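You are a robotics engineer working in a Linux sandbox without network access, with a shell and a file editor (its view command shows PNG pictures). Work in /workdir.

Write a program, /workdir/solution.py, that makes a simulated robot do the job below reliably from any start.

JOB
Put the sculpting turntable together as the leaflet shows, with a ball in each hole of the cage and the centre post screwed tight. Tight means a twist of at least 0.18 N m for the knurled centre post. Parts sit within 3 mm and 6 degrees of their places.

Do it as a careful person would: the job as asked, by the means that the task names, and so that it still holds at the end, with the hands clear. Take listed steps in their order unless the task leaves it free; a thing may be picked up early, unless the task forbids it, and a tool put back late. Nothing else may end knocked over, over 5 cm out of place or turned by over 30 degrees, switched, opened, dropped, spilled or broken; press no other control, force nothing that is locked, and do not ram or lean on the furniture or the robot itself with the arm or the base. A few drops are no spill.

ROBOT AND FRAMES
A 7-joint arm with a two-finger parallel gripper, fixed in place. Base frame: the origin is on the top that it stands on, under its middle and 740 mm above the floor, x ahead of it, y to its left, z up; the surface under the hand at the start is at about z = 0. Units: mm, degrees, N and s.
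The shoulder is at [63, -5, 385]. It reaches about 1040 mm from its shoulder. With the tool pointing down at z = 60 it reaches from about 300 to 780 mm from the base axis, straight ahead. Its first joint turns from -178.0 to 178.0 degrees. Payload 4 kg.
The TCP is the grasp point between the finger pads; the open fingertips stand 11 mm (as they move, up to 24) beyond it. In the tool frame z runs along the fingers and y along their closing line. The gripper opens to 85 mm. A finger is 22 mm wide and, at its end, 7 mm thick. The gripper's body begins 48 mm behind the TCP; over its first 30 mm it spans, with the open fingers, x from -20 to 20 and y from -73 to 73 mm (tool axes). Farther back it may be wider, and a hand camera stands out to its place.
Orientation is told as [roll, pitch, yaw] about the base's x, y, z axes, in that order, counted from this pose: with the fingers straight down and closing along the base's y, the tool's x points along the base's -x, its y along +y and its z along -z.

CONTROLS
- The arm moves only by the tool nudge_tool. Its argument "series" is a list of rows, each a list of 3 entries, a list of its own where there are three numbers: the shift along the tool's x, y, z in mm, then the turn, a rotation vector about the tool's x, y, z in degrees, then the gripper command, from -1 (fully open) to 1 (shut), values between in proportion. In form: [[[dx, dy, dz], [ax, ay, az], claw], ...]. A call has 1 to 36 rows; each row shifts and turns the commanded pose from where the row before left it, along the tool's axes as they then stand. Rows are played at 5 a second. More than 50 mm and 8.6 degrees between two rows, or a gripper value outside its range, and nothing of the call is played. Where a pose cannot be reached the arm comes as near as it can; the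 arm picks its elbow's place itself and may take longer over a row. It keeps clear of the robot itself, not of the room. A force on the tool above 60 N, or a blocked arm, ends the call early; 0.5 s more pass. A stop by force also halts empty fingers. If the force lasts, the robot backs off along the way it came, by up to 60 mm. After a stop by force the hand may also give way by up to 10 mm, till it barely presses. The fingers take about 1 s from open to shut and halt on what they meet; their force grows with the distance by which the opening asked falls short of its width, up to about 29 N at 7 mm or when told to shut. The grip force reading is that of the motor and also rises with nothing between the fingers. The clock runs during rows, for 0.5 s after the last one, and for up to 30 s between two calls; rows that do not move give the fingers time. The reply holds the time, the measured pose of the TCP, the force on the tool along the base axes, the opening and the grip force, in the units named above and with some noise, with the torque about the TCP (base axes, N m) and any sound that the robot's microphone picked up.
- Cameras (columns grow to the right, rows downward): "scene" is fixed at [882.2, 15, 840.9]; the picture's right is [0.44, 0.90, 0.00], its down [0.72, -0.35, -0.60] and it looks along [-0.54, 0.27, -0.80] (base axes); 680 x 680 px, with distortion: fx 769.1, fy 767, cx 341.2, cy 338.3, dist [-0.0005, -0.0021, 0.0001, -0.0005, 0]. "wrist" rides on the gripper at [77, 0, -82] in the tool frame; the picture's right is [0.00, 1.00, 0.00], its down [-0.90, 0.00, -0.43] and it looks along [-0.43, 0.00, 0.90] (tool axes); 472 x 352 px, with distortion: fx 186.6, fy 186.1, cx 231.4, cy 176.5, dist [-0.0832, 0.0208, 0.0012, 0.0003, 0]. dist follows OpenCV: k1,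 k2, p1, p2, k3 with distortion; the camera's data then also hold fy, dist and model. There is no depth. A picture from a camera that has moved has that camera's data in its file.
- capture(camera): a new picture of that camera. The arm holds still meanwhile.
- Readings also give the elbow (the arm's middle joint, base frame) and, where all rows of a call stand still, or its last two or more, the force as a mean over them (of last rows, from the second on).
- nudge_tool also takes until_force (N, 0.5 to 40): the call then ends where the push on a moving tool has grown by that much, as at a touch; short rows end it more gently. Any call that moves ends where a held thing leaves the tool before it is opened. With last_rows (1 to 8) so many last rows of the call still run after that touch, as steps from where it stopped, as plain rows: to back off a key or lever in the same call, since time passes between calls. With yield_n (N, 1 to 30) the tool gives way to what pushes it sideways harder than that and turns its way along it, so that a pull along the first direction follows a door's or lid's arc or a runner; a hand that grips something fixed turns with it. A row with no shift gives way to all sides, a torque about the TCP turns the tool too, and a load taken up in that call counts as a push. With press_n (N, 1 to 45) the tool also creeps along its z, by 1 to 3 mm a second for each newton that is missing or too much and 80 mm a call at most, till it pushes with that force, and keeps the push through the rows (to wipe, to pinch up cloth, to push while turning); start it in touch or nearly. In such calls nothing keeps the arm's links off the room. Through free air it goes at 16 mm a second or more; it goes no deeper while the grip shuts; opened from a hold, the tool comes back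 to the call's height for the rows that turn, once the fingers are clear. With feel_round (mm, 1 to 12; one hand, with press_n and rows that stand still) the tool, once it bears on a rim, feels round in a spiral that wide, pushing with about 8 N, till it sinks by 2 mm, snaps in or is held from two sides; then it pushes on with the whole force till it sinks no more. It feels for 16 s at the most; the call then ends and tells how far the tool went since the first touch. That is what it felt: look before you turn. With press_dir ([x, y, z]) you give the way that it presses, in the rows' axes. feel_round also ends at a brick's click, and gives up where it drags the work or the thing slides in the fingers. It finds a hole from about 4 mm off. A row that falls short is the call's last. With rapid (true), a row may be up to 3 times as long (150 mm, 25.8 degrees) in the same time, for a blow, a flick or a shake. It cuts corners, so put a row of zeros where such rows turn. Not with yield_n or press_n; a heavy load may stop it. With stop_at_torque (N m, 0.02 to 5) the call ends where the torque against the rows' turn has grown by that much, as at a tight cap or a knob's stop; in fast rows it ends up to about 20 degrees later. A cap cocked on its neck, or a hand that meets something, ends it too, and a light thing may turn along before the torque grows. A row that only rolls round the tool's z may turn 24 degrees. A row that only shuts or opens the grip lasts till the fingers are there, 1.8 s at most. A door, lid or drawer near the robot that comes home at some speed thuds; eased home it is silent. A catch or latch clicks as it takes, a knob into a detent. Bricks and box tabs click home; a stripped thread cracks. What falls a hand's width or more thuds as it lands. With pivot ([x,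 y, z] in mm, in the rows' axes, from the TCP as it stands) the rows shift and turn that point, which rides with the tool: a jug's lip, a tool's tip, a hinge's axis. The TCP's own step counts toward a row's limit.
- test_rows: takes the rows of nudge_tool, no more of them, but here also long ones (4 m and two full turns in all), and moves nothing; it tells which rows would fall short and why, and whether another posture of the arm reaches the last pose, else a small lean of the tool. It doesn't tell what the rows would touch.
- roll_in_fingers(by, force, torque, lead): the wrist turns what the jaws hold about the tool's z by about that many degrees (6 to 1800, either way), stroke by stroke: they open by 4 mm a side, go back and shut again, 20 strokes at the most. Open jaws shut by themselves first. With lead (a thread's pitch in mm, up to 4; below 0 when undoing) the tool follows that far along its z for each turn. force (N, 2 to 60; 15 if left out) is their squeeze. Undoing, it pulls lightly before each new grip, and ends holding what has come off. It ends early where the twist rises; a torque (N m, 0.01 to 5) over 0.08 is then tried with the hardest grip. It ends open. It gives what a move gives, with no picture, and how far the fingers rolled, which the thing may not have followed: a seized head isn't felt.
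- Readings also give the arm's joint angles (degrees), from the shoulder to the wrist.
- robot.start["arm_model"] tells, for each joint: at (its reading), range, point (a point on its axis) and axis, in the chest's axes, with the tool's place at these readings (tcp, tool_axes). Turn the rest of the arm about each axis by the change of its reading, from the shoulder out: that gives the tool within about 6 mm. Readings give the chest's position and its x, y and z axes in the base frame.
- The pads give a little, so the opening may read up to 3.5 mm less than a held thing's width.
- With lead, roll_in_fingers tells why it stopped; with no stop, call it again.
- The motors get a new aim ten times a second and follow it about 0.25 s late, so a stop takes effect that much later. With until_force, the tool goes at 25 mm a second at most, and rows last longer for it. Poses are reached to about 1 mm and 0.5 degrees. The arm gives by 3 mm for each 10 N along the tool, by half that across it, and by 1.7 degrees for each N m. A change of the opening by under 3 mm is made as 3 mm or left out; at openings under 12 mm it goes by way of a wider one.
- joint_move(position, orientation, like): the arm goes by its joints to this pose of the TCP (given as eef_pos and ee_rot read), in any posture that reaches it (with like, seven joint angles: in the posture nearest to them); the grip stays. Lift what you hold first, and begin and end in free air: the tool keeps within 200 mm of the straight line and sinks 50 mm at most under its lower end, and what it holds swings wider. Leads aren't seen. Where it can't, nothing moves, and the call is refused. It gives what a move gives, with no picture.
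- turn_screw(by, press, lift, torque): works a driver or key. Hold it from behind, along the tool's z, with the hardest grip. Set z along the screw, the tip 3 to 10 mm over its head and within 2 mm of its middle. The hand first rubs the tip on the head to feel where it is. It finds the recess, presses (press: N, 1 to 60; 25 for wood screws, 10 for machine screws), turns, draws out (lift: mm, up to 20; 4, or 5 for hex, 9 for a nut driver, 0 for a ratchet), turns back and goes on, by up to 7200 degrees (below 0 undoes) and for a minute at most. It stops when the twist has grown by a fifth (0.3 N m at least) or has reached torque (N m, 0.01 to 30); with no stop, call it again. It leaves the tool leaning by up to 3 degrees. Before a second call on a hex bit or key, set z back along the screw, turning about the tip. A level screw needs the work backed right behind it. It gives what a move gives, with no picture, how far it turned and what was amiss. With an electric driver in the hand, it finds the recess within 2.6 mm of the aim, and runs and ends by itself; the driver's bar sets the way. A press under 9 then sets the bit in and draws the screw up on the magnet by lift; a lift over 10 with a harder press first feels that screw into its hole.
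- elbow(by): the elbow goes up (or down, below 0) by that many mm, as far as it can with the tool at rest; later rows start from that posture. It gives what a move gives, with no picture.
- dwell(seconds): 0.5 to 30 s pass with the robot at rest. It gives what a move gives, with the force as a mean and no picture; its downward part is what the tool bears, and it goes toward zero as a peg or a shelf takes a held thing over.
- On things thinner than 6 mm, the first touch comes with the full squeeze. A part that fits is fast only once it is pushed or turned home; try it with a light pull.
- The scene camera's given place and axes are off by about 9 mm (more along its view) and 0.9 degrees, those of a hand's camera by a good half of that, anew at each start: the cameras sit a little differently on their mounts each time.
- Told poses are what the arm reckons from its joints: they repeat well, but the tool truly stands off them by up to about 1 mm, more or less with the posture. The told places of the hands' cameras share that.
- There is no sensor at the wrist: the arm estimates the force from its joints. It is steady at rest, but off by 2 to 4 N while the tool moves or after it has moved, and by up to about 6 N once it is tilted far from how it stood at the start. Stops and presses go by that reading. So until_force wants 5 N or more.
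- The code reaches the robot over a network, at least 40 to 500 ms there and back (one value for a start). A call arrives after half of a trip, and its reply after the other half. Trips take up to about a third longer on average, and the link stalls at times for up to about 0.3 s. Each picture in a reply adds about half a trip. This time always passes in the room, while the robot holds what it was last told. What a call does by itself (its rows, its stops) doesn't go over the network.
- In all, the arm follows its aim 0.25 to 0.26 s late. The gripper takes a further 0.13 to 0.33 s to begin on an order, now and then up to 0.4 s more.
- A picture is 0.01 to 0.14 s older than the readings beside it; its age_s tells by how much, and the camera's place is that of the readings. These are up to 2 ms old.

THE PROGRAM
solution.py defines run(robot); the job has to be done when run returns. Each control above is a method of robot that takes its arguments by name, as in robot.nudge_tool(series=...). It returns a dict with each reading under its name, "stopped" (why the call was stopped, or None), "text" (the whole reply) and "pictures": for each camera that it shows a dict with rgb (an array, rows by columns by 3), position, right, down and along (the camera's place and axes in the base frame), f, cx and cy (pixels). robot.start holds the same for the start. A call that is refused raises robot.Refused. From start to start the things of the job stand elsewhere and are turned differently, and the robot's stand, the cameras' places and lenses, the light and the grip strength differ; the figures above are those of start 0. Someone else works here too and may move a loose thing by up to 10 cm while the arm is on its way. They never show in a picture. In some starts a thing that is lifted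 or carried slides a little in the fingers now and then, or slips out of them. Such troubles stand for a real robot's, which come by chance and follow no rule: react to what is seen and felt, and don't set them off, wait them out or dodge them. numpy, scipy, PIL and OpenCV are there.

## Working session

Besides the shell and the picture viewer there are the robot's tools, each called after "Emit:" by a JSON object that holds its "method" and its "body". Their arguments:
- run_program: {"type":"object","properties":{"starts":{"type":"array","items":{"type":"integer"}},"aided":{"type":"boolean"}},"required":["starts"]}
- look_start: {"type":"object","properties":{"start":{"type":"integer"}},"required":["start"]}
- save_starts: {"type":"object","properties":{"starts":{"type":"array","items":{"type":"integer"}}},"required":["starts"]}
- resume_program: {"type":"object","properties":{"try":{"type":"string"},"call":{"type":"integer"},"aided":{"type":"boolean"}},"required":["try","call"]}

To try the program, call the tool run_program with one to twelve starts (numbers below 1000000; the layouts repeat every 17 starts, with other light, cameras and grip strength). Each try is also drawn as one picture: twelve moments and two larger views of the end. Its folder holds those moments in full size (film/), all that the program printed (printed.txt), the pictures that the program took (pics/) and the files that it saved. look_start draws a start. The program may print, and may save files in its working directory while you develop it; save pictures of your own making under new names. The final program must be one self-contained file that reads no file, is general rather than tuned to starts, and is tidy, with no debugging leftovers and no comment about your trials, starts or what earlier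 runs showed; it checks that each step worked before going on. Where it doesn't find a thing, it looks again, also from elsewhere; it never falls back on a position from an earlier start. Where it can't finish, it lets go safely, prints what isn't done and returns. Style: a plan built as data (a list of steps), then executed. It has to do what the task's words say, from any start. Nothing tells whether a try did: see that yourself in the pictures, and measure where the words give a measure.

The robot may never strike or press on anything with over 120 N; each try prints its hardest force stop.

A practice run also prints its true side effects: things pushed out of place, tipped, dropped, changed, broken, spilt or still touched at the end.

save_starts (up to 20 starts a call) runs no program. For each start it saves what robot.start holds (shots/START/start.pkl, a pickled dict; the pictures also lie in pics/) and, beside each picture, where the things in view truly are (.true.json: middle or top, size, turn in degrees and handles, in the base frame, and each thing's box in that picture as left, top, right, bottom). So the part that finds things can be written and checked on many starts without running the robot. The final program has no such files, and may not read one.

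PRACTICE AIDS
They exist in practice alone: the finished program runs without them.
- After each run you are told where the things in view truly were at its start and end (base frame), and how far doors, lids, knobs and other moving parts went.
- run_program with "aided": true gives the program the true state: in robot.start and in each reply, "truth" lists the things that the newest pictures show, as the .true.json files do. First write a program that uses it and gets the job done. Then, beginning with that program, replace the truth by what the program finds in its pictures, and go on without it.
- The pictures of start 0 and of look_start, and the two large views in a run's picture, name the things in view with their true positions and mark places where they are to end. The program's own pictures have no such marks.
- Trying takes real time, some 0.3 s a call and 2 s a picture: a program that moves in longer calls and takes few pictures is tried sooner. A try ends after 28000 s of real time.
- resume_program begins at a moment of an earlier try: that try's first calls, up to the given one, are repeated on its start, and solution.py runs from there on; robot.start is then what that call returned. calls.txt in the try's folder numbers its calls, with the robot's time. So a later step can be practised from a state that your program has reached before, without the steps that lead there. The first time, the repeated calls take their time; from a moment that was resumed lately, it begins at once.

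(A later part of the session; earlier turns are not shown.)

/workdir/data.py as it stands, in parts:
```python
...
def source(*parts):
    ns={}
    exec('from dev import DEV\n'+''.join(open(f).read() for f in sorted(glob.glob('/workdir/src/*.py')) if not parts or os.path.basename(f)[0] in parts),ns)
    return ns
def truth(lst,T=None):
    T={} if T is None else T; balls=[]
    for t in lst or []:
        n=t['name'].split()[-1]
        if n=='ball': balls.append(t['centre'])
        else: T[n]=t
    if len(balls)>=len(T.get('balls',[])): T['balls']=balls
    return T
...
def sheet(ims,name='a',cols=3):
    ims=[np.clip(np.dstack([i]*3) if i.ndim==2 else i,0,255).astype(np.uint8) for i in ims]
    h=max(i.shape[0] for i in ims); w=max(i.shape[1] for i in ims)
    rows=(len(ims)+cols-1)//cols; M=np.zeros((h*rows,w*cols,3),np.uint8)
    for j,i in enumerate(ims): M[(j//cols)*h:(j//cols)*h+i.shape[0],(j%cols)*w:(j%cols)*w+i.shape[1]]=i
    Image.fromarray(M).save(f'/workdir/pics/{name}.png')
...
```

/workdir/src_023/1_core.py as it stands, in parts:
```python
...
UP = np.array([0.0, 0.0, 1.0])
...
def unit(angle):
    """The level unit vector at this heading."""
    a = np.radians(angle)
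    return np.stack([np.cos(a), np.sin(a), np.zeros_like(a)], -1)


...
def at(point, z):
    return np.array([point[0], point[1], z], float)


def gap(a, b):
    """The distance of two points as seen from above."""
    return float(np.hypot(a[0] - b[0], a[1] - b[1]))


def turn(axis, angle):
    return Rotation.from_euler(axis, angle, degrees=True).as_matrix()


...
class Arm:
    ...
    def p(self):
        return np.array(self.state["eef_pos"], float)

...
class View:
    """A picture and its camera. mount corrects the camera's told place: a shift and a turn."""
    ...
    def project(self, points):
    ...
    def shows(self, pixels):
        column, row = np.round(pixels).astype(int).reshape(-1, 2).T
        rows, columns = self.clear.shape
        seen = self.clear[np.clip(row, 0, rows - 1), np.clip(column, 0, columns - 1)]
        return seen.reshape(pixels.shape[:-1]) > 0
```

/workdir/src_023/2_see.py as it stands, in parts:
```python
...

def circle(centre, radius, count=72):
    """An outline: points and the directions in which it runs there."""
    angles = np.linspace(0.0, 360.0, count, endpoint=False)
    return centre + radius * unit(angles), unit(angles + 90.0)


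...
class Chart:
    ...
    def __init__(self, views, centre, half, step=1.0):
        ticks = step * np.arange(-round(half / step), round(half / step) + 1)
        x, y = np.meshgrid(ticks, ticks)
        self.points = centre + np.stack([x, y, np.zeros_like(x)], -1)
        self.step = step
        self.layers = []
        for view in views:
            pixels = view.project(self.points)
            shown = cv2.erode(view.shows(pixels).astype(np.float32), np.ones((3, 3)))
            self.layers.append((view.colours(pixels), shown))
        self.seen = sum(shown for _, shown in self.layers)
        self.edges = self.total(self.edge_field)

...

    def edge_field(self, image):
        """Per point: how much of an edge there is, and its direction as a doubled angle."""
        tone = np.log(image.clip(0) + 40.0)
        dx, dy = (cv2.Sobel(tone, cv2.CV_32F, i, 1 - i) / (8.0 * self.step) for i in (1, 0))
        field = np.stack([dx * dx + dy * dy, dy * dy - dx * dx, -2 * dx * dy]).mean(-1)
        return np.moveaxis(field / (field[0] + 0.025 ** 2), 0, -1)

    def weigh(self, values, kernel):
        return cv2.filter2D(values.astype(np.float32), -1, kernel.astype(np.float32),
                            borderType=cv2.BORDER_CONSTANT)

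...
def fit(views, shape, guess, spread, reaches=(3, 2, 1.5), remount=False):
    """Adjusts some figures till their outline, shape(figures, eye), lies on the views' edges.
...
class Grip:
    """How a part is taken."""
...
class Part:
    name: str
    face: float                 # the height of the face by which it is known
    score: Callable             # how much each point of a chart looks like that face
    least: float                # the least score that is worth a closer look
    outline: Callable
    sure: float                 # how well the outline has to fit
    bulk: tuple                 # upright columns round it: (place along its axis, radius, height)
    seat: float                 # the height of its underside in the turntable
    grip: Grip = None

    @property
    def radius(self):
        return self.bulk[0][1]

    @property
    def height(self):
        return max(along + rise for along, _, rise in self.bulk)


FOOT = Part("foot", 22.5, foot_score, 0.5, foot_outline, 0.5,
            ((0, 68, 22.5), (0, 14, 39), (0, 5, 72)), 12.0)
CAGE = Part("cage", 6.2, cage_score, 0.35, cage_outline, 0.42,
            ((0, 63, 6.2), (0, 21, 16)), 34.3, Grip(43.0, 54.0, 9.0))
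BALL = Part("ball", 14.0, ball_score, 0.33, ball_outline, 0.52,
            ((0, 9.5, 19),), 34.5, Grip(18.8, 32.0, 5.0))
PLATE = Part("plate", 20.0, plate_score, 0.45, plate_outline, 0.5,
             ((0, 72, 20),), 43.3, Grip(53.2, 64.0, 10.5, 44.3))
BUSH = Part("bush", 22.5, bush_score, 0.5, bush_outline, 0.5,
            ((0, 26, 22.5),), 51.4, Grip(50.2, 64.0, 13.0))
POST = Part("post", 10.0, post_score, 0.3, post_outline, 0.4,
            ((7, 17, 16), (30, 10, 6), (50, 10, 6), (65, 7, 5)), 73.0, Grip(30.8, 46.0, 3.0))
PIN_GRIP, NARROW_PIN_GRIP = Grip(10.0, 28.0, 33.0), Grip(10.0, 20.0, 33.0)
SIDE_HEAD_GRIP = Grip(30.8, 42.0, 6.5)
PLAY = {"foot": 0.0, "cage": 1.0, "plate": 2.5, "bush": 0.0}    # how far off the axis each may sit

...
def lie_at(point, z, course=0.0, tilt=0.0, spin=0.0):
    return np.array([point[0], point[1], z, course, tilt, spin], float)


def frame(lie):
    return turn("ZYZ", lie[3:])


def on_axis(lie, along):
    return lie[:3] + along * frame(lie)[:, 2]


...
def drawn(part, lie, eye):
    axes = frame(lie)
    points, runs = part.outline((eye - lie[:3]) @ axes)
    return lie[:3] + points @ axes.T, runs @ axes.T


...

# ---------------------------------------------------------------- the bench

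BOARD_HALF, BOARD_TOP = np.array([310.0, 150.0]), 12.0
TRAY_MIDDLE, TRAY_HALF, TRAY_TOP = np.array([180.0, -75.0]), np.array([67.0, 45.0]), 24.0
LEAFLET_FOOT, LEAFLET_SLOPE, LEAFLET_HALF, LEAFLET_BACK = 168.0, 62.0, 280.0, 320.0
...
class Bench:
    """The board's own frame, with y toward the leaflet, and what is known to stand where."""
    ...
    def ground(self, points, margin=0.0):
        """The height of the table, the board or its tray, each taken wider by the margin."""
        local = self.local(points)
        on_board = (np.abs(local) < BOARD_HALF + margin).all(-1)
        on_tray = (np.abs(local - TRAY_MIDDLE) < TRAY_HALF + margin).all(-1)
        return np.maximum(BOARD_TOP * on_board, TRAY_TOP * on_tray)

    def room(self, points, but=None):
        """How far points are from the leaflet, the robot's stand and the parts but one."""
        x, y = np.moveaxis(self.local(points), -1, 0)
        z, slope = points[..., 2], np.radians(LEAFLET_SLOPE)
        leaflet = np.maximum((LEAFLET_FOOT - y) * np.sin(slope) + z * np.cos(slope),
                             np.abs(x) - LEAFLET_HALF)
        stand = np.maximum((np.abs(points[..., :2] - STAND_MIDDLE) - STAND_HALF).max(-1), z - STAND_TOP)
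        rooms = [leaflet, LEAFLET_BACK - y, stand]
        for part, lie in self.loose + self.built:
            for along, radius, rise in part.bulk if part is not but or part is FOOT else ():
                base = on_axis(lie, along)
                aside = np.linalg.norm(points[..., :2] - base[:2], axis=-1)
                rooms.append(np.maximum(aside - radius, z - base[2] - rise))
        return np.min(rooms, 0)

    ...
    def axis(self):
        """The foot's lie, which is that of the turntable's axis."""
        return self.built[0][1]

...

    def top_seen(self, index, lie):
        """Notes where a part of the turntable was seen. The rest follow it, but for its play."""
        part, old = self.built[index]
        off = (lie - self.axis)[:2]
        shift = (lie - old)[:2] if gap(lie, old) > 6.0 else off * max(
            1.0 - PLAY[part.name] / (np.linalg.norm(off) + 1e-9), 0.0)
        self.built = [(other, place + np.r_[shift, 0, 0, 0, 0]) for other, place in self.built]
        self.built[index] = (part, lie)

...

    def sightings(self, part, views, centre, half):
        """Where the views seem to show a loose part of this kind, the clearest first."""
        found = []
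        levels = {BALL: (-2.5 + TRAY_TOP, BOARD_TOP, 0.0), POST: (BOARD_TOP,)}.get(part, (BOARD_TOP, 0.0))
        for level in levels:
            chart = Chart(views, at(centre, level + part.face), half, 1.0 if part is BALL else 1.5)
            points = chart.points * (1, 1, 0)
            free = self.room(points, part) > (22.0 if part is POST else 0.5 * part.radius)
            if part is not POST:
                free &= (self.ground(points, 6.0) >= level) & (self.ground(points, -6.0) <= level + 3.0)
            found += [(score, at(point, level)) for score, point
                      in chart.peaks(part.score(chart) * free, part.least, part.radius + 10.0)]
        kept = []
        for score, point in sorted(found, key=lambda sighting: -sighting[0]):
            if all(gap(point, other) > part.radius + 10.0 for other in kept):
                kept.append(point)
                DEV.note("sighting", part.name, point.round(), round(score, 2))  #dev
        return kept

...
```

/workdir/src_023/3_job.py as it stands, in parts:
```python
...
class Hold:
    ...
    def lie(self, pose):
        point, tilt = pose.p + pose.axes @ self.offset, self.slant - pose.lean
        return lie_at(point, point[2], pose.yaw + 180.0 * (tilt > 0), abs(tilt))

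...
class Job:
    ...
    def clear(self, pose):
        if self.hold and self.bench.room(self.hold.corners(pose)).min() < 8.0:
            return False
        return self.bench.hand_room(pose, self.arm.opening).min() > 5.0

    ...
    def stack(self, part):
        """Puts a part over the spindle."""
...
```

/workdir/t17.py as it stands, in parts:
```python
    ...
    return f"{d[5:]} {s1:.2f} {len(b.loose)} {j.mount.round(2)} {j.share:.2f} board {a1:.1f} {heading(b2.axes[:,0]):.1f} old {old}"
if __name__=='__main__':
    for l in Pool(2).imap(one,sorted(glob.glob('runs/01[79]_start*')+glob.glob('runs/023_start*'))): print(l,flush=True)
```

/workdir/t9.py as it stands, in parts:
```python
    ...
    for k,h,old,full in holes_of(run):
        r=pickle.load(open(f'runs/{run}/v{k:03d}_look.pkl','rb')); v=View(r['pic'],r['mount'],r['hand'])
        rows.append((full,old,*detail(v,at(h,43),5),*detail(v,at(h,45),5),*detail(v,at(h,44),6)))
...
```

```bash
cd /workdir && cat > t18.py <<'EOF'
import re,sys,time
from data import *
ns=source('1','2'); globals().update(ns); DEV.quiet=True

def edge_field(image, least):
    tone = np.log(image.clip(0) + 40.0)
    dx, dy = (cv2.Sobel(tone, cv2.CV_32F, i, 1 - i) / 8.0 for i in (1, 0))
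    field = np.stack([dx * dx + dy * dy, dy * dy - dx * dx, -2 * dx * dy]).mean(-1)
    return np.moveaxis(field / (field[0] + least ** 2), 0, -1)

def leaning(figures):
    x, y, z, forward, sideways, spin = np.moveaxis(figures, -1, 0)
    course = np.degrees(np.arctan2(sideways, forward))
    return np.stack([x, y, z, course, np.hypot(forward, sideways), spin - course], -1)

def agreement(views, outline, lies, blur):
    scores = []
    fields = [cv2.GaussianBlur(np.dstack([edge_field(v.image, 0.035)[..., 1:], np.ones(v.clear.shape, np.float32)]) * v.clear[..., None], (0, 0), blur) for v in views]
    for batch in np.array_split(lies, 1 + len(lies) // 4000):
        points, runs = (c @ frame(batch.T.copy().T) .transpose(0, 2, 1) for c in outline)
        points = points + batch[:, None, :3]
        total = 0
        for view, field in zip(views, fields):
            pixels = view.project(points)
            along = view.project(points + 0.1 * runs) - pixels
            angle = 2 * np.arctan2(along[..., 1], along[..., 0])
            f = cv2.remap(field, pixels.astype(np.float32), None, cv2.INTER_LINEAR)
            total = total + np.stack([f[..., 0] * np.cos(angle) + f[..., 1] * np.sin(angle), f[..., 2]]).mean(-1)
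        scores.append(total[0] / np.maximum(total[1], 0.6 * len(views)))
    return np.concatenate(scores)
def frame(lie): return Rotation.from_euler("ZYZ", lie[..., 3:], degrees=True).as_matrix()

def size_up(part, views, centre, steep, rng=np.random.default_rng(0)):
    N = 60000
    tilt = steep * np.sqrt(rng.random(N)) * rng.random(N) ** 0.3
    lean = tilt[:, None] * unit(360 * rng.random(N))[:, :2]
    place = centre[:2] + (130 * np.sqrt(rng.random(N)))[:, None] * unit(360 * rng.random(N))[:, :2]
    z = 12 + part.radius * np.sin(np.radians(tilt)) * (0.8 if part is BUSH else 1) + (np.linalg.norm(place - centre[:2], axis=1) < 75) * rng.random(N) * 55 * (rng.random(N) < 0.7)
    F = np.c_[place, z, lean, 60 * rng.random(N)]
    outline = part.outline(1e4 * UP)
    coarse = tuple(c[::max(1, len(c) // 40)] for c in outline)
    s = agreement(views, coarse, leaning(F), 2.0)
    seeds = []
    for k in np.argsort(-s)[:3000]:
        if all(gap(F[k], o) > 9 for o in seeds): seeds.append(F[k])
        if len(seeds) == 30: break
    S = np.array(seeds)
    for r, scale in enumerate(np.geomspace(1.0, 0.25, 14)):
        step = scale * np.array([4, 4, 4, *[300 / part.radius] * 2, 12]) * rng.normal(size=(len(S), 50, 6)) * (rng.random((len(S), 50, 6)) < 0.6); step[:, 0] = 0
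        T = S[:, None] + step
        s = agreement(views, outline if r > 3 else coarse, leaning(T.reshape(-1, 6)), 0.6 + 1.4 * scale).reshape(len(S), -1)
        S = T[np.arange(len(S)), s.argmax(1)]; s = s.max(1)
        keep = np.argsort(-s)[:max(6, len(S) - 3)]; S, s = S[keep], s[keep]
    out = []
    for f, sc in zip(S, s):
        g, share = fit(views, lambda figures, eye: drawn(part, leaning(figures), eye), f, (6, 6, 6, 8, 8, 8 * (part is CAGE)))
        out.append((sc, share, leaning(g)))
    return out
def load(run,ks):
    R=[pickle.load(open(f'runs/{run}/v{k:03d}_look.pkl','rb')) for k in ks]
    return [View(r['pic'],r['mount'],r['hand']) for r in R], truth(R[0]['truth'])
def draw(v,part,lie):
    im=cv2.resize(v.lens['rgb'],None,fx=1.3,fy=1.3,interpolation=cv2.INTER_CUBIC); p,r=drawn(part,lie,v.origin)
    for q in (v.project(p[r.any(1)])+.5)*1.3: cv2.circle(im,tuple(int(x) for x in q),1,(255,0,0),-1)
    return im
CASES=[("023_start47",(13,14,15),CAGE),("023_start48",(13,14,15),CAGE),("023_start54",(35,36,37),PLATE),("023_start52",(42,43,44),BUSH),("023_start51",(42,43,44),BUSH),("023_start52",(42,43,44),PLATE),("023_start52",(43,45,47),BUSH),("023_start51",(43,45,47),BUSH),("023_start48",(14,16,17),CAGE)]
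if __name__=='__main__':
    ims=[]
    for run,ks,part in CASES:
        V,T=load(run,ks); t0=time.time()
        out=size_up(part,V,np.array(T['foot']['centre'],float),50 if part is BUSH else 25)
        print(run,part.name,T[part.name]['centre'],T[part.name]['tilt'],f'{time.time()-t0:.1f}s')
        out.sort(key=lambda o:-o[0]*o[1])
        for sc,sh,l in out[:4]: print(f'   {sc:.2f} {sh:.2f}',on_axis(l,part.height/2).round(1),l[3:].round())
        ims.append(draw(V[0],part,out[0][2]))
    sheet(ims,'a',3)
EOF
python3 t18.py
```

```text
023_start47 cage [320.0, 230.0, 32.0] 11 3.7s
   0.79 0.92 [320.5 229.8  31.5] [-168.   11.  218.]
   0.79 0.92 [320.5 229.8  31.5] [-168.   11.  218.]
   0.80 0.91 [320.5 229.8  31.5] [-168.   11.  217.]
   0.78 0.91 [320.5 229.8  31.5] [-168.   11.  217.]
023_start48 cage [345.0, 228.0, 34.0] 14 3.4s
   0.78 0.94 [346.3 228.5  34.5] [-154.   14.  201.]
   0.78 0.93 [346.3 228.5  34.5] [-155.   14.  201.]
   0.78 0.93 [346.3 228.5  34.5] [-155.   14.  141.]
   0.78 0.93 [346.3 228.5  34.5] [-154.   14.  201.]
023_start54 plate [515.0, 252.0, 41.0] 16 2.7s
   0.69 0.94 [515.2 252.   40.1] [26. 16.  9.]
   0.69 0.91 [515.2 252.   40.1] [26. 16. 43.]
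   0.68 0.92 [515.2 252.   40.1] [26. 16. 18.]
   0.68 0.91 [515.2 252.   40.1] [26. 16. -5.]
023_start52 bush [348.0, 287.0, 31.0] 34 3.1s
   0.68 0.75 [382.1 391.8  29.4] [ 90.  57. -54.]
   0.66 0.76 [388.4 395.2  24.2] [ 90.  56. -93.]
   0.67 0.72 [431.9 415.1  17. ] [ 90.  54. -44.]
   0.67 0.65 [378.3 408.5  26. ] [ 90.  54. -59.]
023_start51 bush [319.0, 379.0, 31.0] 39 3.5s
   0.67 0.82 [361.7 462.2  18.7] [ 90.  49. -63.]
   0.68 0.69 [353.7 465.2  18.8] [ 90.  55. -64.]
   0.63 0.73 [363.2 451.7  34.4] [ 90.  56. -35.]
   0.65 0.63 [339.  459.8  26.7] [ 90.  56. -84.]
023_start52 plate [433.0, 251.0, 55.0] 6 3.0s
   0.68 0.85 [432.  251.   55.1] [-105.    6.  152.]
   0.68 0.84 [432.  251.   55.1] [-105.    6.  118.]
   0.50 0.54 [433.4 252.6  49.5] [-127.   15.  162.]
   0.50 0.54 [433.3 252.6  49.6] [-124.   15.  144.]
023_start52 bush [348.0, 287.0, 31.0] 34 3.4s
   0.68 1.00 [347.9 286.5  31.3] [ 152.   35. -111.]
   0.67 1.00 [347.9 286.5  31.2] [ 152.   35. -119.]
   0.67 1.00 [347.7 286.4  31. ] [ 152.   35. -139.]
   0.66 0.81 [518.7 215.8  39. ] [-0. 62. 33.]
023_start51 bush [319.0, 379.0, 31.0] 39 3.3s
   0.68 0.99 [320.3 379.3  31.9] [ 150.   39. -165.]
   0.68 0.99 [320.3 379.3  31.9] [ 150.   39. -112.]
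   0.60 0.82 [305.1 191.8  20.2] [-90.  47.  60.]
   0.59 0.80 [326.6 192.4  21. ] [-90.  47. 145.]
023_start48 cage [345.0, 228.0, 34.0] 14 3.3s
   0.75 0.87 [346.5 228.3  34.6] [-154.   14.  200.]
   0.76 0.86 [346.5 228.3  34.6] [-154.   14.  200.]
   0.75 0.86 [346.5 228.3  34.5] [-154.   14.  201.]
   0.76 0.86 [346.5 228.3  34.5] [-154.   14.  201.]
```

```bash
cd /workdir && python3 - <<'EOF'
import re
p='src/2_see.py'; s=open(p).read()
def rep(a,b,cnt=1):
    global s
    assert s.count(a)>=1,a
    s=s.replace(a,b,cnt)
rep('''def circle(centre''','''def edge_field(image, step=1.0, faint=0.025):
    """Per point: how much of an edge there is, and its direction as a doubled angle."""
    tone = np.log(image.clip(0) + 40.0)
    dx, dy = (cv2.Sobel(tone, cv2.CV_32F, i, 1 - i) / (8.0 * step) for i in (1, 0))
    field = np.stack([dx * dx + dy * dy, dy * dy - dx * dx, -2 * dx * dy]).mean(-1)
    return np.moveaxis(field / (field[0] + faint ** 2), 0, -1)


def circle(centre''')
a=s.index('    def edge_field(self, image):'); b=s.index('    def weigh(')
s=s[:a]+s[b:]
rep('self.total(self.edge_field)','self.total(lambda image: edge_field(image, step))')
rep('''    return turn("ZYZ", lie[3:])''','''    return turn("ZYZ", lie[..., 3:])''')
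rep('''

# ---------------------------------------------------------------- the bench
''','''

def leaning(figures):
    """Lies from a place, a tilt that is given as a level vector, and a turn about the vertical."""
    x, y, z, tilt_x, tilt_y, yaw = np.moveaxis(figures, -1, 0)
    course = np.degrees(np.arctan2(tilt_y, tilt_x))
    return np.stack([x, y, z, course, np.hypot(tilt_x, tilt_y), yaw - course], -1)


def agreement(view, outline, lies, blur):
    """For many lies at once: how well the view's edges follow an outline, and how much of it shows.

    What a single straight edge could account for does not count.
    """
    field = edge_field(view.image, faint=0.035)
    field[..., 0] = 1.0
    field = cv2.GaussianBlur(field * view.clear[..., None], (0, 0), blur)
    results = []
    for batch in np.array_split(lies, 1 + len(lies) // 4000):
        points, runs = (column @ frame(batch).transpose(0, 2, 1) for column in outline)
        pixels = view.project(batch[:, None, :3] + points)
        along = (view.project(batch[:, None, :3] + points + 0.1 * runs) - pixels) @ (1.0, 1.0j)
        doubled = np.exp(2.0j * np.angle(along))
        shown, cosine, sine = np.moveaxis(
            cv2.remap(field, pixels.astype(np.float32), None, cv2.INTER_LINEAR), -1, 0)
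        follows = cosine * doubled.real + sine * doubled.imag
        results.append([follows.mean(1) - np.abs((follows * doubled).mean(1)), shown.mean(1)])
    return np.concatenate(results, axis=1)


def size_up(part, views, landings):
    """The lie of a part that has fallen, however it leans, and how well it fits, from 0 to 1.

    landings are very many ways in which it may have come to rest; the best are bettered by trial.
    """
    def rate(figures, count, blur):
        few = [column[::max(len(column) // count, 1)] for column in outline]
        follows, shown = sum(agreement(view, few, leaning(figures), blur) for view in views)
        return follows / np.maximum(shown, 0.6 * len(views))

    typical = np.array([0.0, 0.0, 0.0, 0.0, 100.0 * (part is POST), 0.0])
    points, runs = part.outline(300.0 * UP @ frame(typical))
    outline = points[runs.any(1)], runs[runs.any(1)]
    seeds = []
    for figures in landings[np.argsort(-rate(landings, 40, 2.0))[:3000]]:
        if len(seeds) < 40 and all(gap(figures, seed) > 9.0 for seed in seeds):
            seeds.append(figures)
    seeds, chance = np.array(seeds), np.random.default_rng(0)
    steps = np.array([4.0, 4.0, 4.0, 300.0 / part.radius, 300.0 / part.radius, 12.0]).clip(0, 12)
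    for scale in np.geomspace(1.0, 0.25, 14):
        size = (len(seeds), 50, 6)
        trials = seeds[:, None] + scale * steps * chance.normal(size=size) * (chance.random(size) < 0.6)
        trials[:, 0] = seeds
        scores = rate(trials.reshape(-1, 6), 72, 0.6 + 1.4 * scale).reshape(size[:2])
        kept = np.argsort(-scores.max(1))[:max(len(seeds) - 3, 6)]
        seeds, scores = trials[kept, scores.argmax(1)[kept]], scores.max(1)[kept]
    results = []
    for seed, score in zip(seeds, scores):
        figures, share = fit(views, lambda figures, eye: drawn(part, leaning(figures), eye), seed,
                             (6, 6, 6, 8, 8, 8 * (part is CAGE)))
        DEV.lie(part.name, leaning(figures), score, share)  #dev
        results.append((leaning(figures), float(np.sqrt(max(score, 0.0) * share))))
    return max(results, key=lambda result: result[1])


# ---------------------------------------------------------------- the bench
''')
rep('''    def room(self, points, but=None):''','''    def top(self, points, but):
        """The height of what lies under points: the ground, or one of the parts but one."""
        tops = [(np.linalg.norm(points[:, :2] - lie[:2], axis=1) < part.radius) * (lie[2] + part.face)
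                for part, lie in self.loose + self.built if part is not but]
        return np.max(tops + [self.ground(points)], 0)

    def flat(self, lie):
        """Whether a part lies level on the ground."""
        return lie[4] < 4.0 and abs(lie[2] - self.ground(lie[:3])) < 4.0

    def room(self, points, but=None):''')
rep('''    def top_seen(self''','''    def astray(self, part, lie):
        """Whether the plate has shifted on the balls; till the bush is in, only the stud stops it."""
        free = part is PLATE and all(other is not BUSH for other, _ in self.built)
        return free and PLATE_SHIFT[0] < gap(lie, self.axis) < PLATE_SHIFT[1]

    def top_seen(self''')
rep('''    def sightings(self''','''    def landings(self, part, centre, count=80000):
        """Very many ways in which a part may have come to rest near a point, for leaning()."""
        far, side, course, steep, yaw, perch, rise = np.random.default_rng(0).random((7, count))
        places = at(centre, 0.0) + 135.0 * np.sqrt(far)[:, None] * unit(360.0 * side)
        tilts, course = np.interp(steep, np.linspace(0.0, 1.0, 4), part.tilts), unit(360.0 * course)
        lift = part.radius * np.sin(np.radians(tilts))
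        perched = (perch < 0.5) & (self.top(places, part) > self.ground(places))
        places[:, 2] = np.where(perched, self.top(places, part) + lift * (rise + (part is POST)).clip(0, 1),
                                self.ground(places + part.radius * course) + lift)
        yaw = np.degrees(np.arctan2(course[:, 1], course[:, 0])) + 60.0 * yaw * (part is CAGE)
        return np.c_[places, tilts[:, None] * course[:, :2], yaw]

    def sightings(self''')
rep('''    grip: Grip = None
''','''    grip: Grip = None
    tilts: tuple = None         # the range of its tilt after a fall, in equally likely thirds
''')
rep('34.3, Grip(43.0, 54.0, 9.0))','34.3, Grip(43.0, 54.0, 9.0), (0, 10, 16, 25))')
rep('43.3, Grip(53.2, 64.0, 10.5, 44.3))','43.3, Grip(53.2, 64.0, 10.5, 44.3), (0, 10, 18, 30))')
rep('51.4, Grip(50.2, 64.0, 13.0))','51.4, Grip(50.2, 64.0, 13.0), (0, 15, 33, 50))')
rep('73.0, Grip(30.8, 46.0, 3.0))','73.0, Grip(30.8, 46.0, 3.0),\n            (30, 90, 100, 115))')
rep('''SIDE_HEAD_GRIP = Grip(30.8, 42.0, 6.5)
''','''SIDE_HEAD_GRIP, FACE_HEAD_GRIP = Grip(30.8, 42.0, 6.5), Grip(15.5, 30.0, 8.0)
PLATE_SHIFT = (4.5, 20.0)           # so far off the axis, the plate has shifted and not the foot
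''')
open(p,'w').write(s)
EOF
cat > t18.py <<'EOF'
import re,sys,time
from data import *
ns=source('1','2'); globals().update(ns); DEV.quiet=True
PARTS={p.name:p for p in (FOOT,CAGE,PLATE,BUSH,POST,BALL)}
def rec(run,k): return pickle.load(open(f'/workdir/runs/{run}/v{k:03d}_look.pkl','rb'))
def load(run,ks):
    R=[rec(run,k) for k in ks]; T={}
    for r in R: truth(r['truth'],T)
    return [View(r['pic'],r['mount'],r['hand']) for r in R], T
def bench(run,T):
    mount=rec(run,12)['mount']; foot=np.array(truth(rec(run,6)['truth'])['foot']['centre'],float)
    B=Bench([View(r['pic'],mount,r['hand']) for r in [rec(run,k) for k in range(1,5)]],lie_at(foot,12))
    for P in (CAGE,PLATE,BUSH):
        if P.name in T:
            c=np.array(T[P.name]['centre'],float); l=lie_at(c,c[2]-P.height/2)
            (B.built if gap(c,foot)<12 else B.loose).append((P,l))
    return B
def draw(v,part,lie):
    im=cv2.resize(v.lens['rgb'],None,fx=1.3,fy=1.3,interpolation=cv2.INTER_CUBIC); p,r=drawn(part,lie,v.origin)
    for q in (v.project(p[r.any(1)])+.5)*1.3: cv2.circle(im,tuple(int(x) for x in q),1,(255,0,0),-1)
    return im
CASES=[("023_start47",(13,14,15),CAGE),("023_start54",(35,36,37),PLATE),("023_start52",(42,43,44),BUSH),("023_start51",(42,43,44),BUSH),("023_start52",(42,43,44),PLATE),("023_start52",(43,45,47),BUSH),("023_start51",(43,45,47),BUSH),("023_start51",(89,90,91),POST),("023_start51",(87,88,89),POST)]
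def case(c):
    run,ks,part=c[:3]; part=PARTS[part]
    V,T=load(run,ks); B=bench(run,T); t0=time.time()
    lie,sure=size_up(part,V,B.landings(part,B.axis if len(c)<4 else np.array(c[3],float)))
    t=T.get(part.name,dict(centre=None,tilt=None))
    print(run,ks,part.name,t['centre'],t['tilt'],f'{time.time()-t0:.1f}s sure {sure:.2f}',on_axis(lie,part.height/2).round(1),lie[3:].round(),flush=True)
    return draw(V[0],part,lie)
if __name__=='__main__':
    from multiprocessing import Pool
    sheet(Pool(2).map(case,[(a,b,c.name) for a,b,c in CASES]),'a',3)
EOF
python3 t18.py; grep -n -B2 -A1 'lie post' runs/023_start51/moves.txt | grep view | tail -12 | tr '\n' ' '
```

```text
023_start47 (13, 14, 15) cage [320.0, 230.0, 32.0] 11 5.9s sure 0.75 [320.5 229.8  31.5] [-168.   11.  277.]
023_start52 (42, 43, 44) bush [348.0, 287.0, 31.0] 34 6.4s sure 0.60 [347.9 286.5  31.2] [152.  35. -91.]
023_start54 (35, 36, 37) plate [515.0, 252.0, 41.0] 16 5.7s sure 0.72 [515.2 252.   40.1] [ 26.  16. -31.]
023_start51 (42, 43, 44) bush [319.0, 379.0, 31.0] 39 6.3s sure 0.41 [384.4 318.3  38.4] [-170.   24.   56.]
023_start52 (42, 43, 44) plate [433.0, 251.0, 55.0] 6 5.6s sure 0.72 [432. 251.  55.] [-107.    5.  281.]
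023_start51 (43, 45, 47) bush [319.0, 379.0, 31.0] 39 5.5s sure 0.68 [320.2 379.3  31.9] [150.  39.   5.]
023_start52 (43, 45, 47) bush [348.0, 287.0, 31.0] 34 5.7s sure 0.70 [347.8 286.5  31.2] [152.  35. -50.]
023_start51 (89, 90, 91) post [349.0, 429.0, 23.0] 100 6.8s sure 0.34 [480.4 329.   82.9] [ 4. 84. 59.]
023_start51 (87, 88, 89) post [115.0, 451.0, 23.0] 100 6.7s sure 0.04 [239.3 347.8  26.2] [-121.   98.   -4.]
646-view 93 look 655-view 95 look 663-view 96 look 672-view 98 look 680-view 99 look 689-view 101 look 697-view 102 look 706-view 104 look 714-view 105 look 723-view 107 look 731-view 108 look 740-view 110 look 
```

```bash
cd /workdir && python3 - <<'EOF'
p='src/2_see.py'; s=open(p).read()
a=s.index('    def landings(self'); b=s.index('    def sightings(self')
s=s[:a]+'''    def landings(self, part, centre, count=150000):
        """Very many ways in which a part may have come to rest near a point, for leaning().

        Some stand on the ground with their low edge, some are perched on another part;
        most discs lean away from the turntable.
        """
        far, side, swing, steep, spin, perch, rise = np.random.default_rng(0).random((7, count))
        places = at(centre, 0.0) + 135.0 * np.sqrt(far)[:, None] * unit(360.0 * side)
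        x, y, _ = (places - self.axis[:3]).T
        swing = (2.0 * swing - 1.0) ** (1 if part is POST else 3)
        course = np.degrees(np.arctan2(y, x)) + 180.0 * swing
        tilt = np.interp(steep, np.linspace(0.0, 1.0, 4), part.tilts)
        lift = part.radius * np.sin(np.radians(tilt))
        top, ground = self.top(places, part), self.ground(places + part.radius * unit(course))
        perched = (perch < 0.5) & (top > self.ground(places))
        places[:, 2] = np.where(perched, top + lift * (1.0 if part is POST else rise), ground + lift)
        return np.c_[places, tilt[:, None] * unit(course)[:, :2], course + 60.0 * spin * (part is CAGE)]

'''+s[b:]
open(p,'w').write(s)
EOF
sed -i 's/("023_start51",(89,90,91),POST),("023_start51",(87,88,89),POST)/("023_start51",(90,91,92),POST),("023_start51",(93,94,95),POST)/' t18.py; python3 t18.py; python3 -c "
from t18 import *
for k in range(84,96): r=rec('023_start51',k); print(k,r['hand'][0].round(),truth(r['truth']).get('post',{}).get('centre'))"
```

```text
023_start47 (13, 14, 15) cage [320.0, 230.0, 32.0] 11 7.8s sure 0.75 [320.5 229.8  31.5] [-168.   11.  -22.]
023_start52 (42, 43, 44) bush [348.0, 287.0, 31.0] 34 8.7s sure 0.60 [348.  286.6  31.4] [152.  35.  11.]
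023_start54 (35, 36, 37) plate [515.0, 252.0, 41.0] 16 7.7s sure 0.72 [515.2 252.   40.2] [ 26.  16. -25.]
023_start51 (42, 43, 44) bush [319.0, 379.0, 31.0] 39 8.7s sure 0.42 [384.5 318.1  38.1] [-176.   24.    4.]
023_start52 (42, 43, 44) plate [433.0, 251.0, 55.0] 6 7.1s sure 0.72 [432.  251.   55.1] [-108.    5.   30.]
023_start51 (43, 45, 47) bush [319.0, 379.0, 31.0] 39 8.0s sure 0.68 [320.2 379.3  31.9] [150.  39. -16.]
023_start52 (43, 45, 47) bush [348.0, 287.0, 31.0] 34 7.9s sure 0.70 [347.8 286.5  31.2] [151.  35. -45.]
023_start51 (90, 91, 92) post [349.0, 429.0, 23.0] 100 8.4s sure 0.29 [488.3 314.   46.2] [ 3. 80. 17.]
023_start51 (93, 94, 95) post [349.0, 429.0, 23.0] 100 7.7s sure 0.38 [349.5 428.9  22.9] [ 0. 98.  2.]
84 [488. 364.  78.] [115.0, 451.0, 23.0]
85 [331. 268. 140.] [115.0, 451.0, 23.0]
86 [355. 292. 139.] [115.0, 451.0, 23.0]
87 [ 85. 442. 100.] [115.0, 451.0, 23.0]
88 [114. 439. 100.] [115.0, 451.0, 23.0]
89 [130. 444.  80.] [115.0, 451.0, 23.0]
90 [355. 387. 220.] [349.0, 429.0, 23.0]
91 [318. 426. 100.] [349.0, 429.0, 23.0]
92 [344. 410. 100.] [349.0, 429.0, 23.0]
93 [355. 388. 221.] [349.0, 429.0, 23.0]
94 [317. 426. 100.] [349.0, 429.0, 23.0]
95 [343. 410. 100.] [349.0, 429.0, 23.0]
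```

```bash
cd /workdir && cat > /tmp/a.py <<'EOF'
import sys; sys.path.insert(0,'/workdir')
from t18 import *
V,T=load("023_start51",(42,43,44)); B=bench("023_start51",T)
lie=lie_at([0,0],0,150,39); lie[:3]=np.array([320.2,379.3,31.9])-11.25*frame(lie)[:,2]
o=BUSH.outline(300*UP); 
for blur in (2,0.95):
    print([agreement(v,o,lie[None],blur).round(2).ravel() for v in V])
L=B.landings(BUSH,B.axis); few=[c[::1] for c in o]
f,sh=sum(agreement(v,few,leaning(L),2.0) for v in V); s=f/np.maximum(sh,1.8)
order=np.argsort(-s); near=np.linalg.norm(L[:,:2]-lie[:2],axis=1)<10
print(s[order[:5]],s[near].max(),np.nonzero(near[order])[0][:5],L[order[:5]].round())
sheet([draw(v,BUSH,lie) for v in V],'a',3)
EOF
python3 /tmp/a.py
```

```text
[array([0.16, 1.  ]), array([0.26, 0.93]), array([0.04, 0.9 ])]
[array([0.27, 1.  ]), array([0.4 , 0.92]), array([0.09, 0.89])]
[0.25132241 0.24576727 0.23395395 0.23150284 0.22900233] 0.15562898335948577 [ 98 110 125 139 165] [[ 387.  317.   22.  -21.  -10. -154.]
 [ 380.  318.   17.   -4.  -10. -113.]
 [ 382.  315.   17.  -10.    4. -202.]
 [ 379.  316.   15.   -5.   -4. -136.]
 [ 381.  317.   17.  -11.   -3. -164.]]
```

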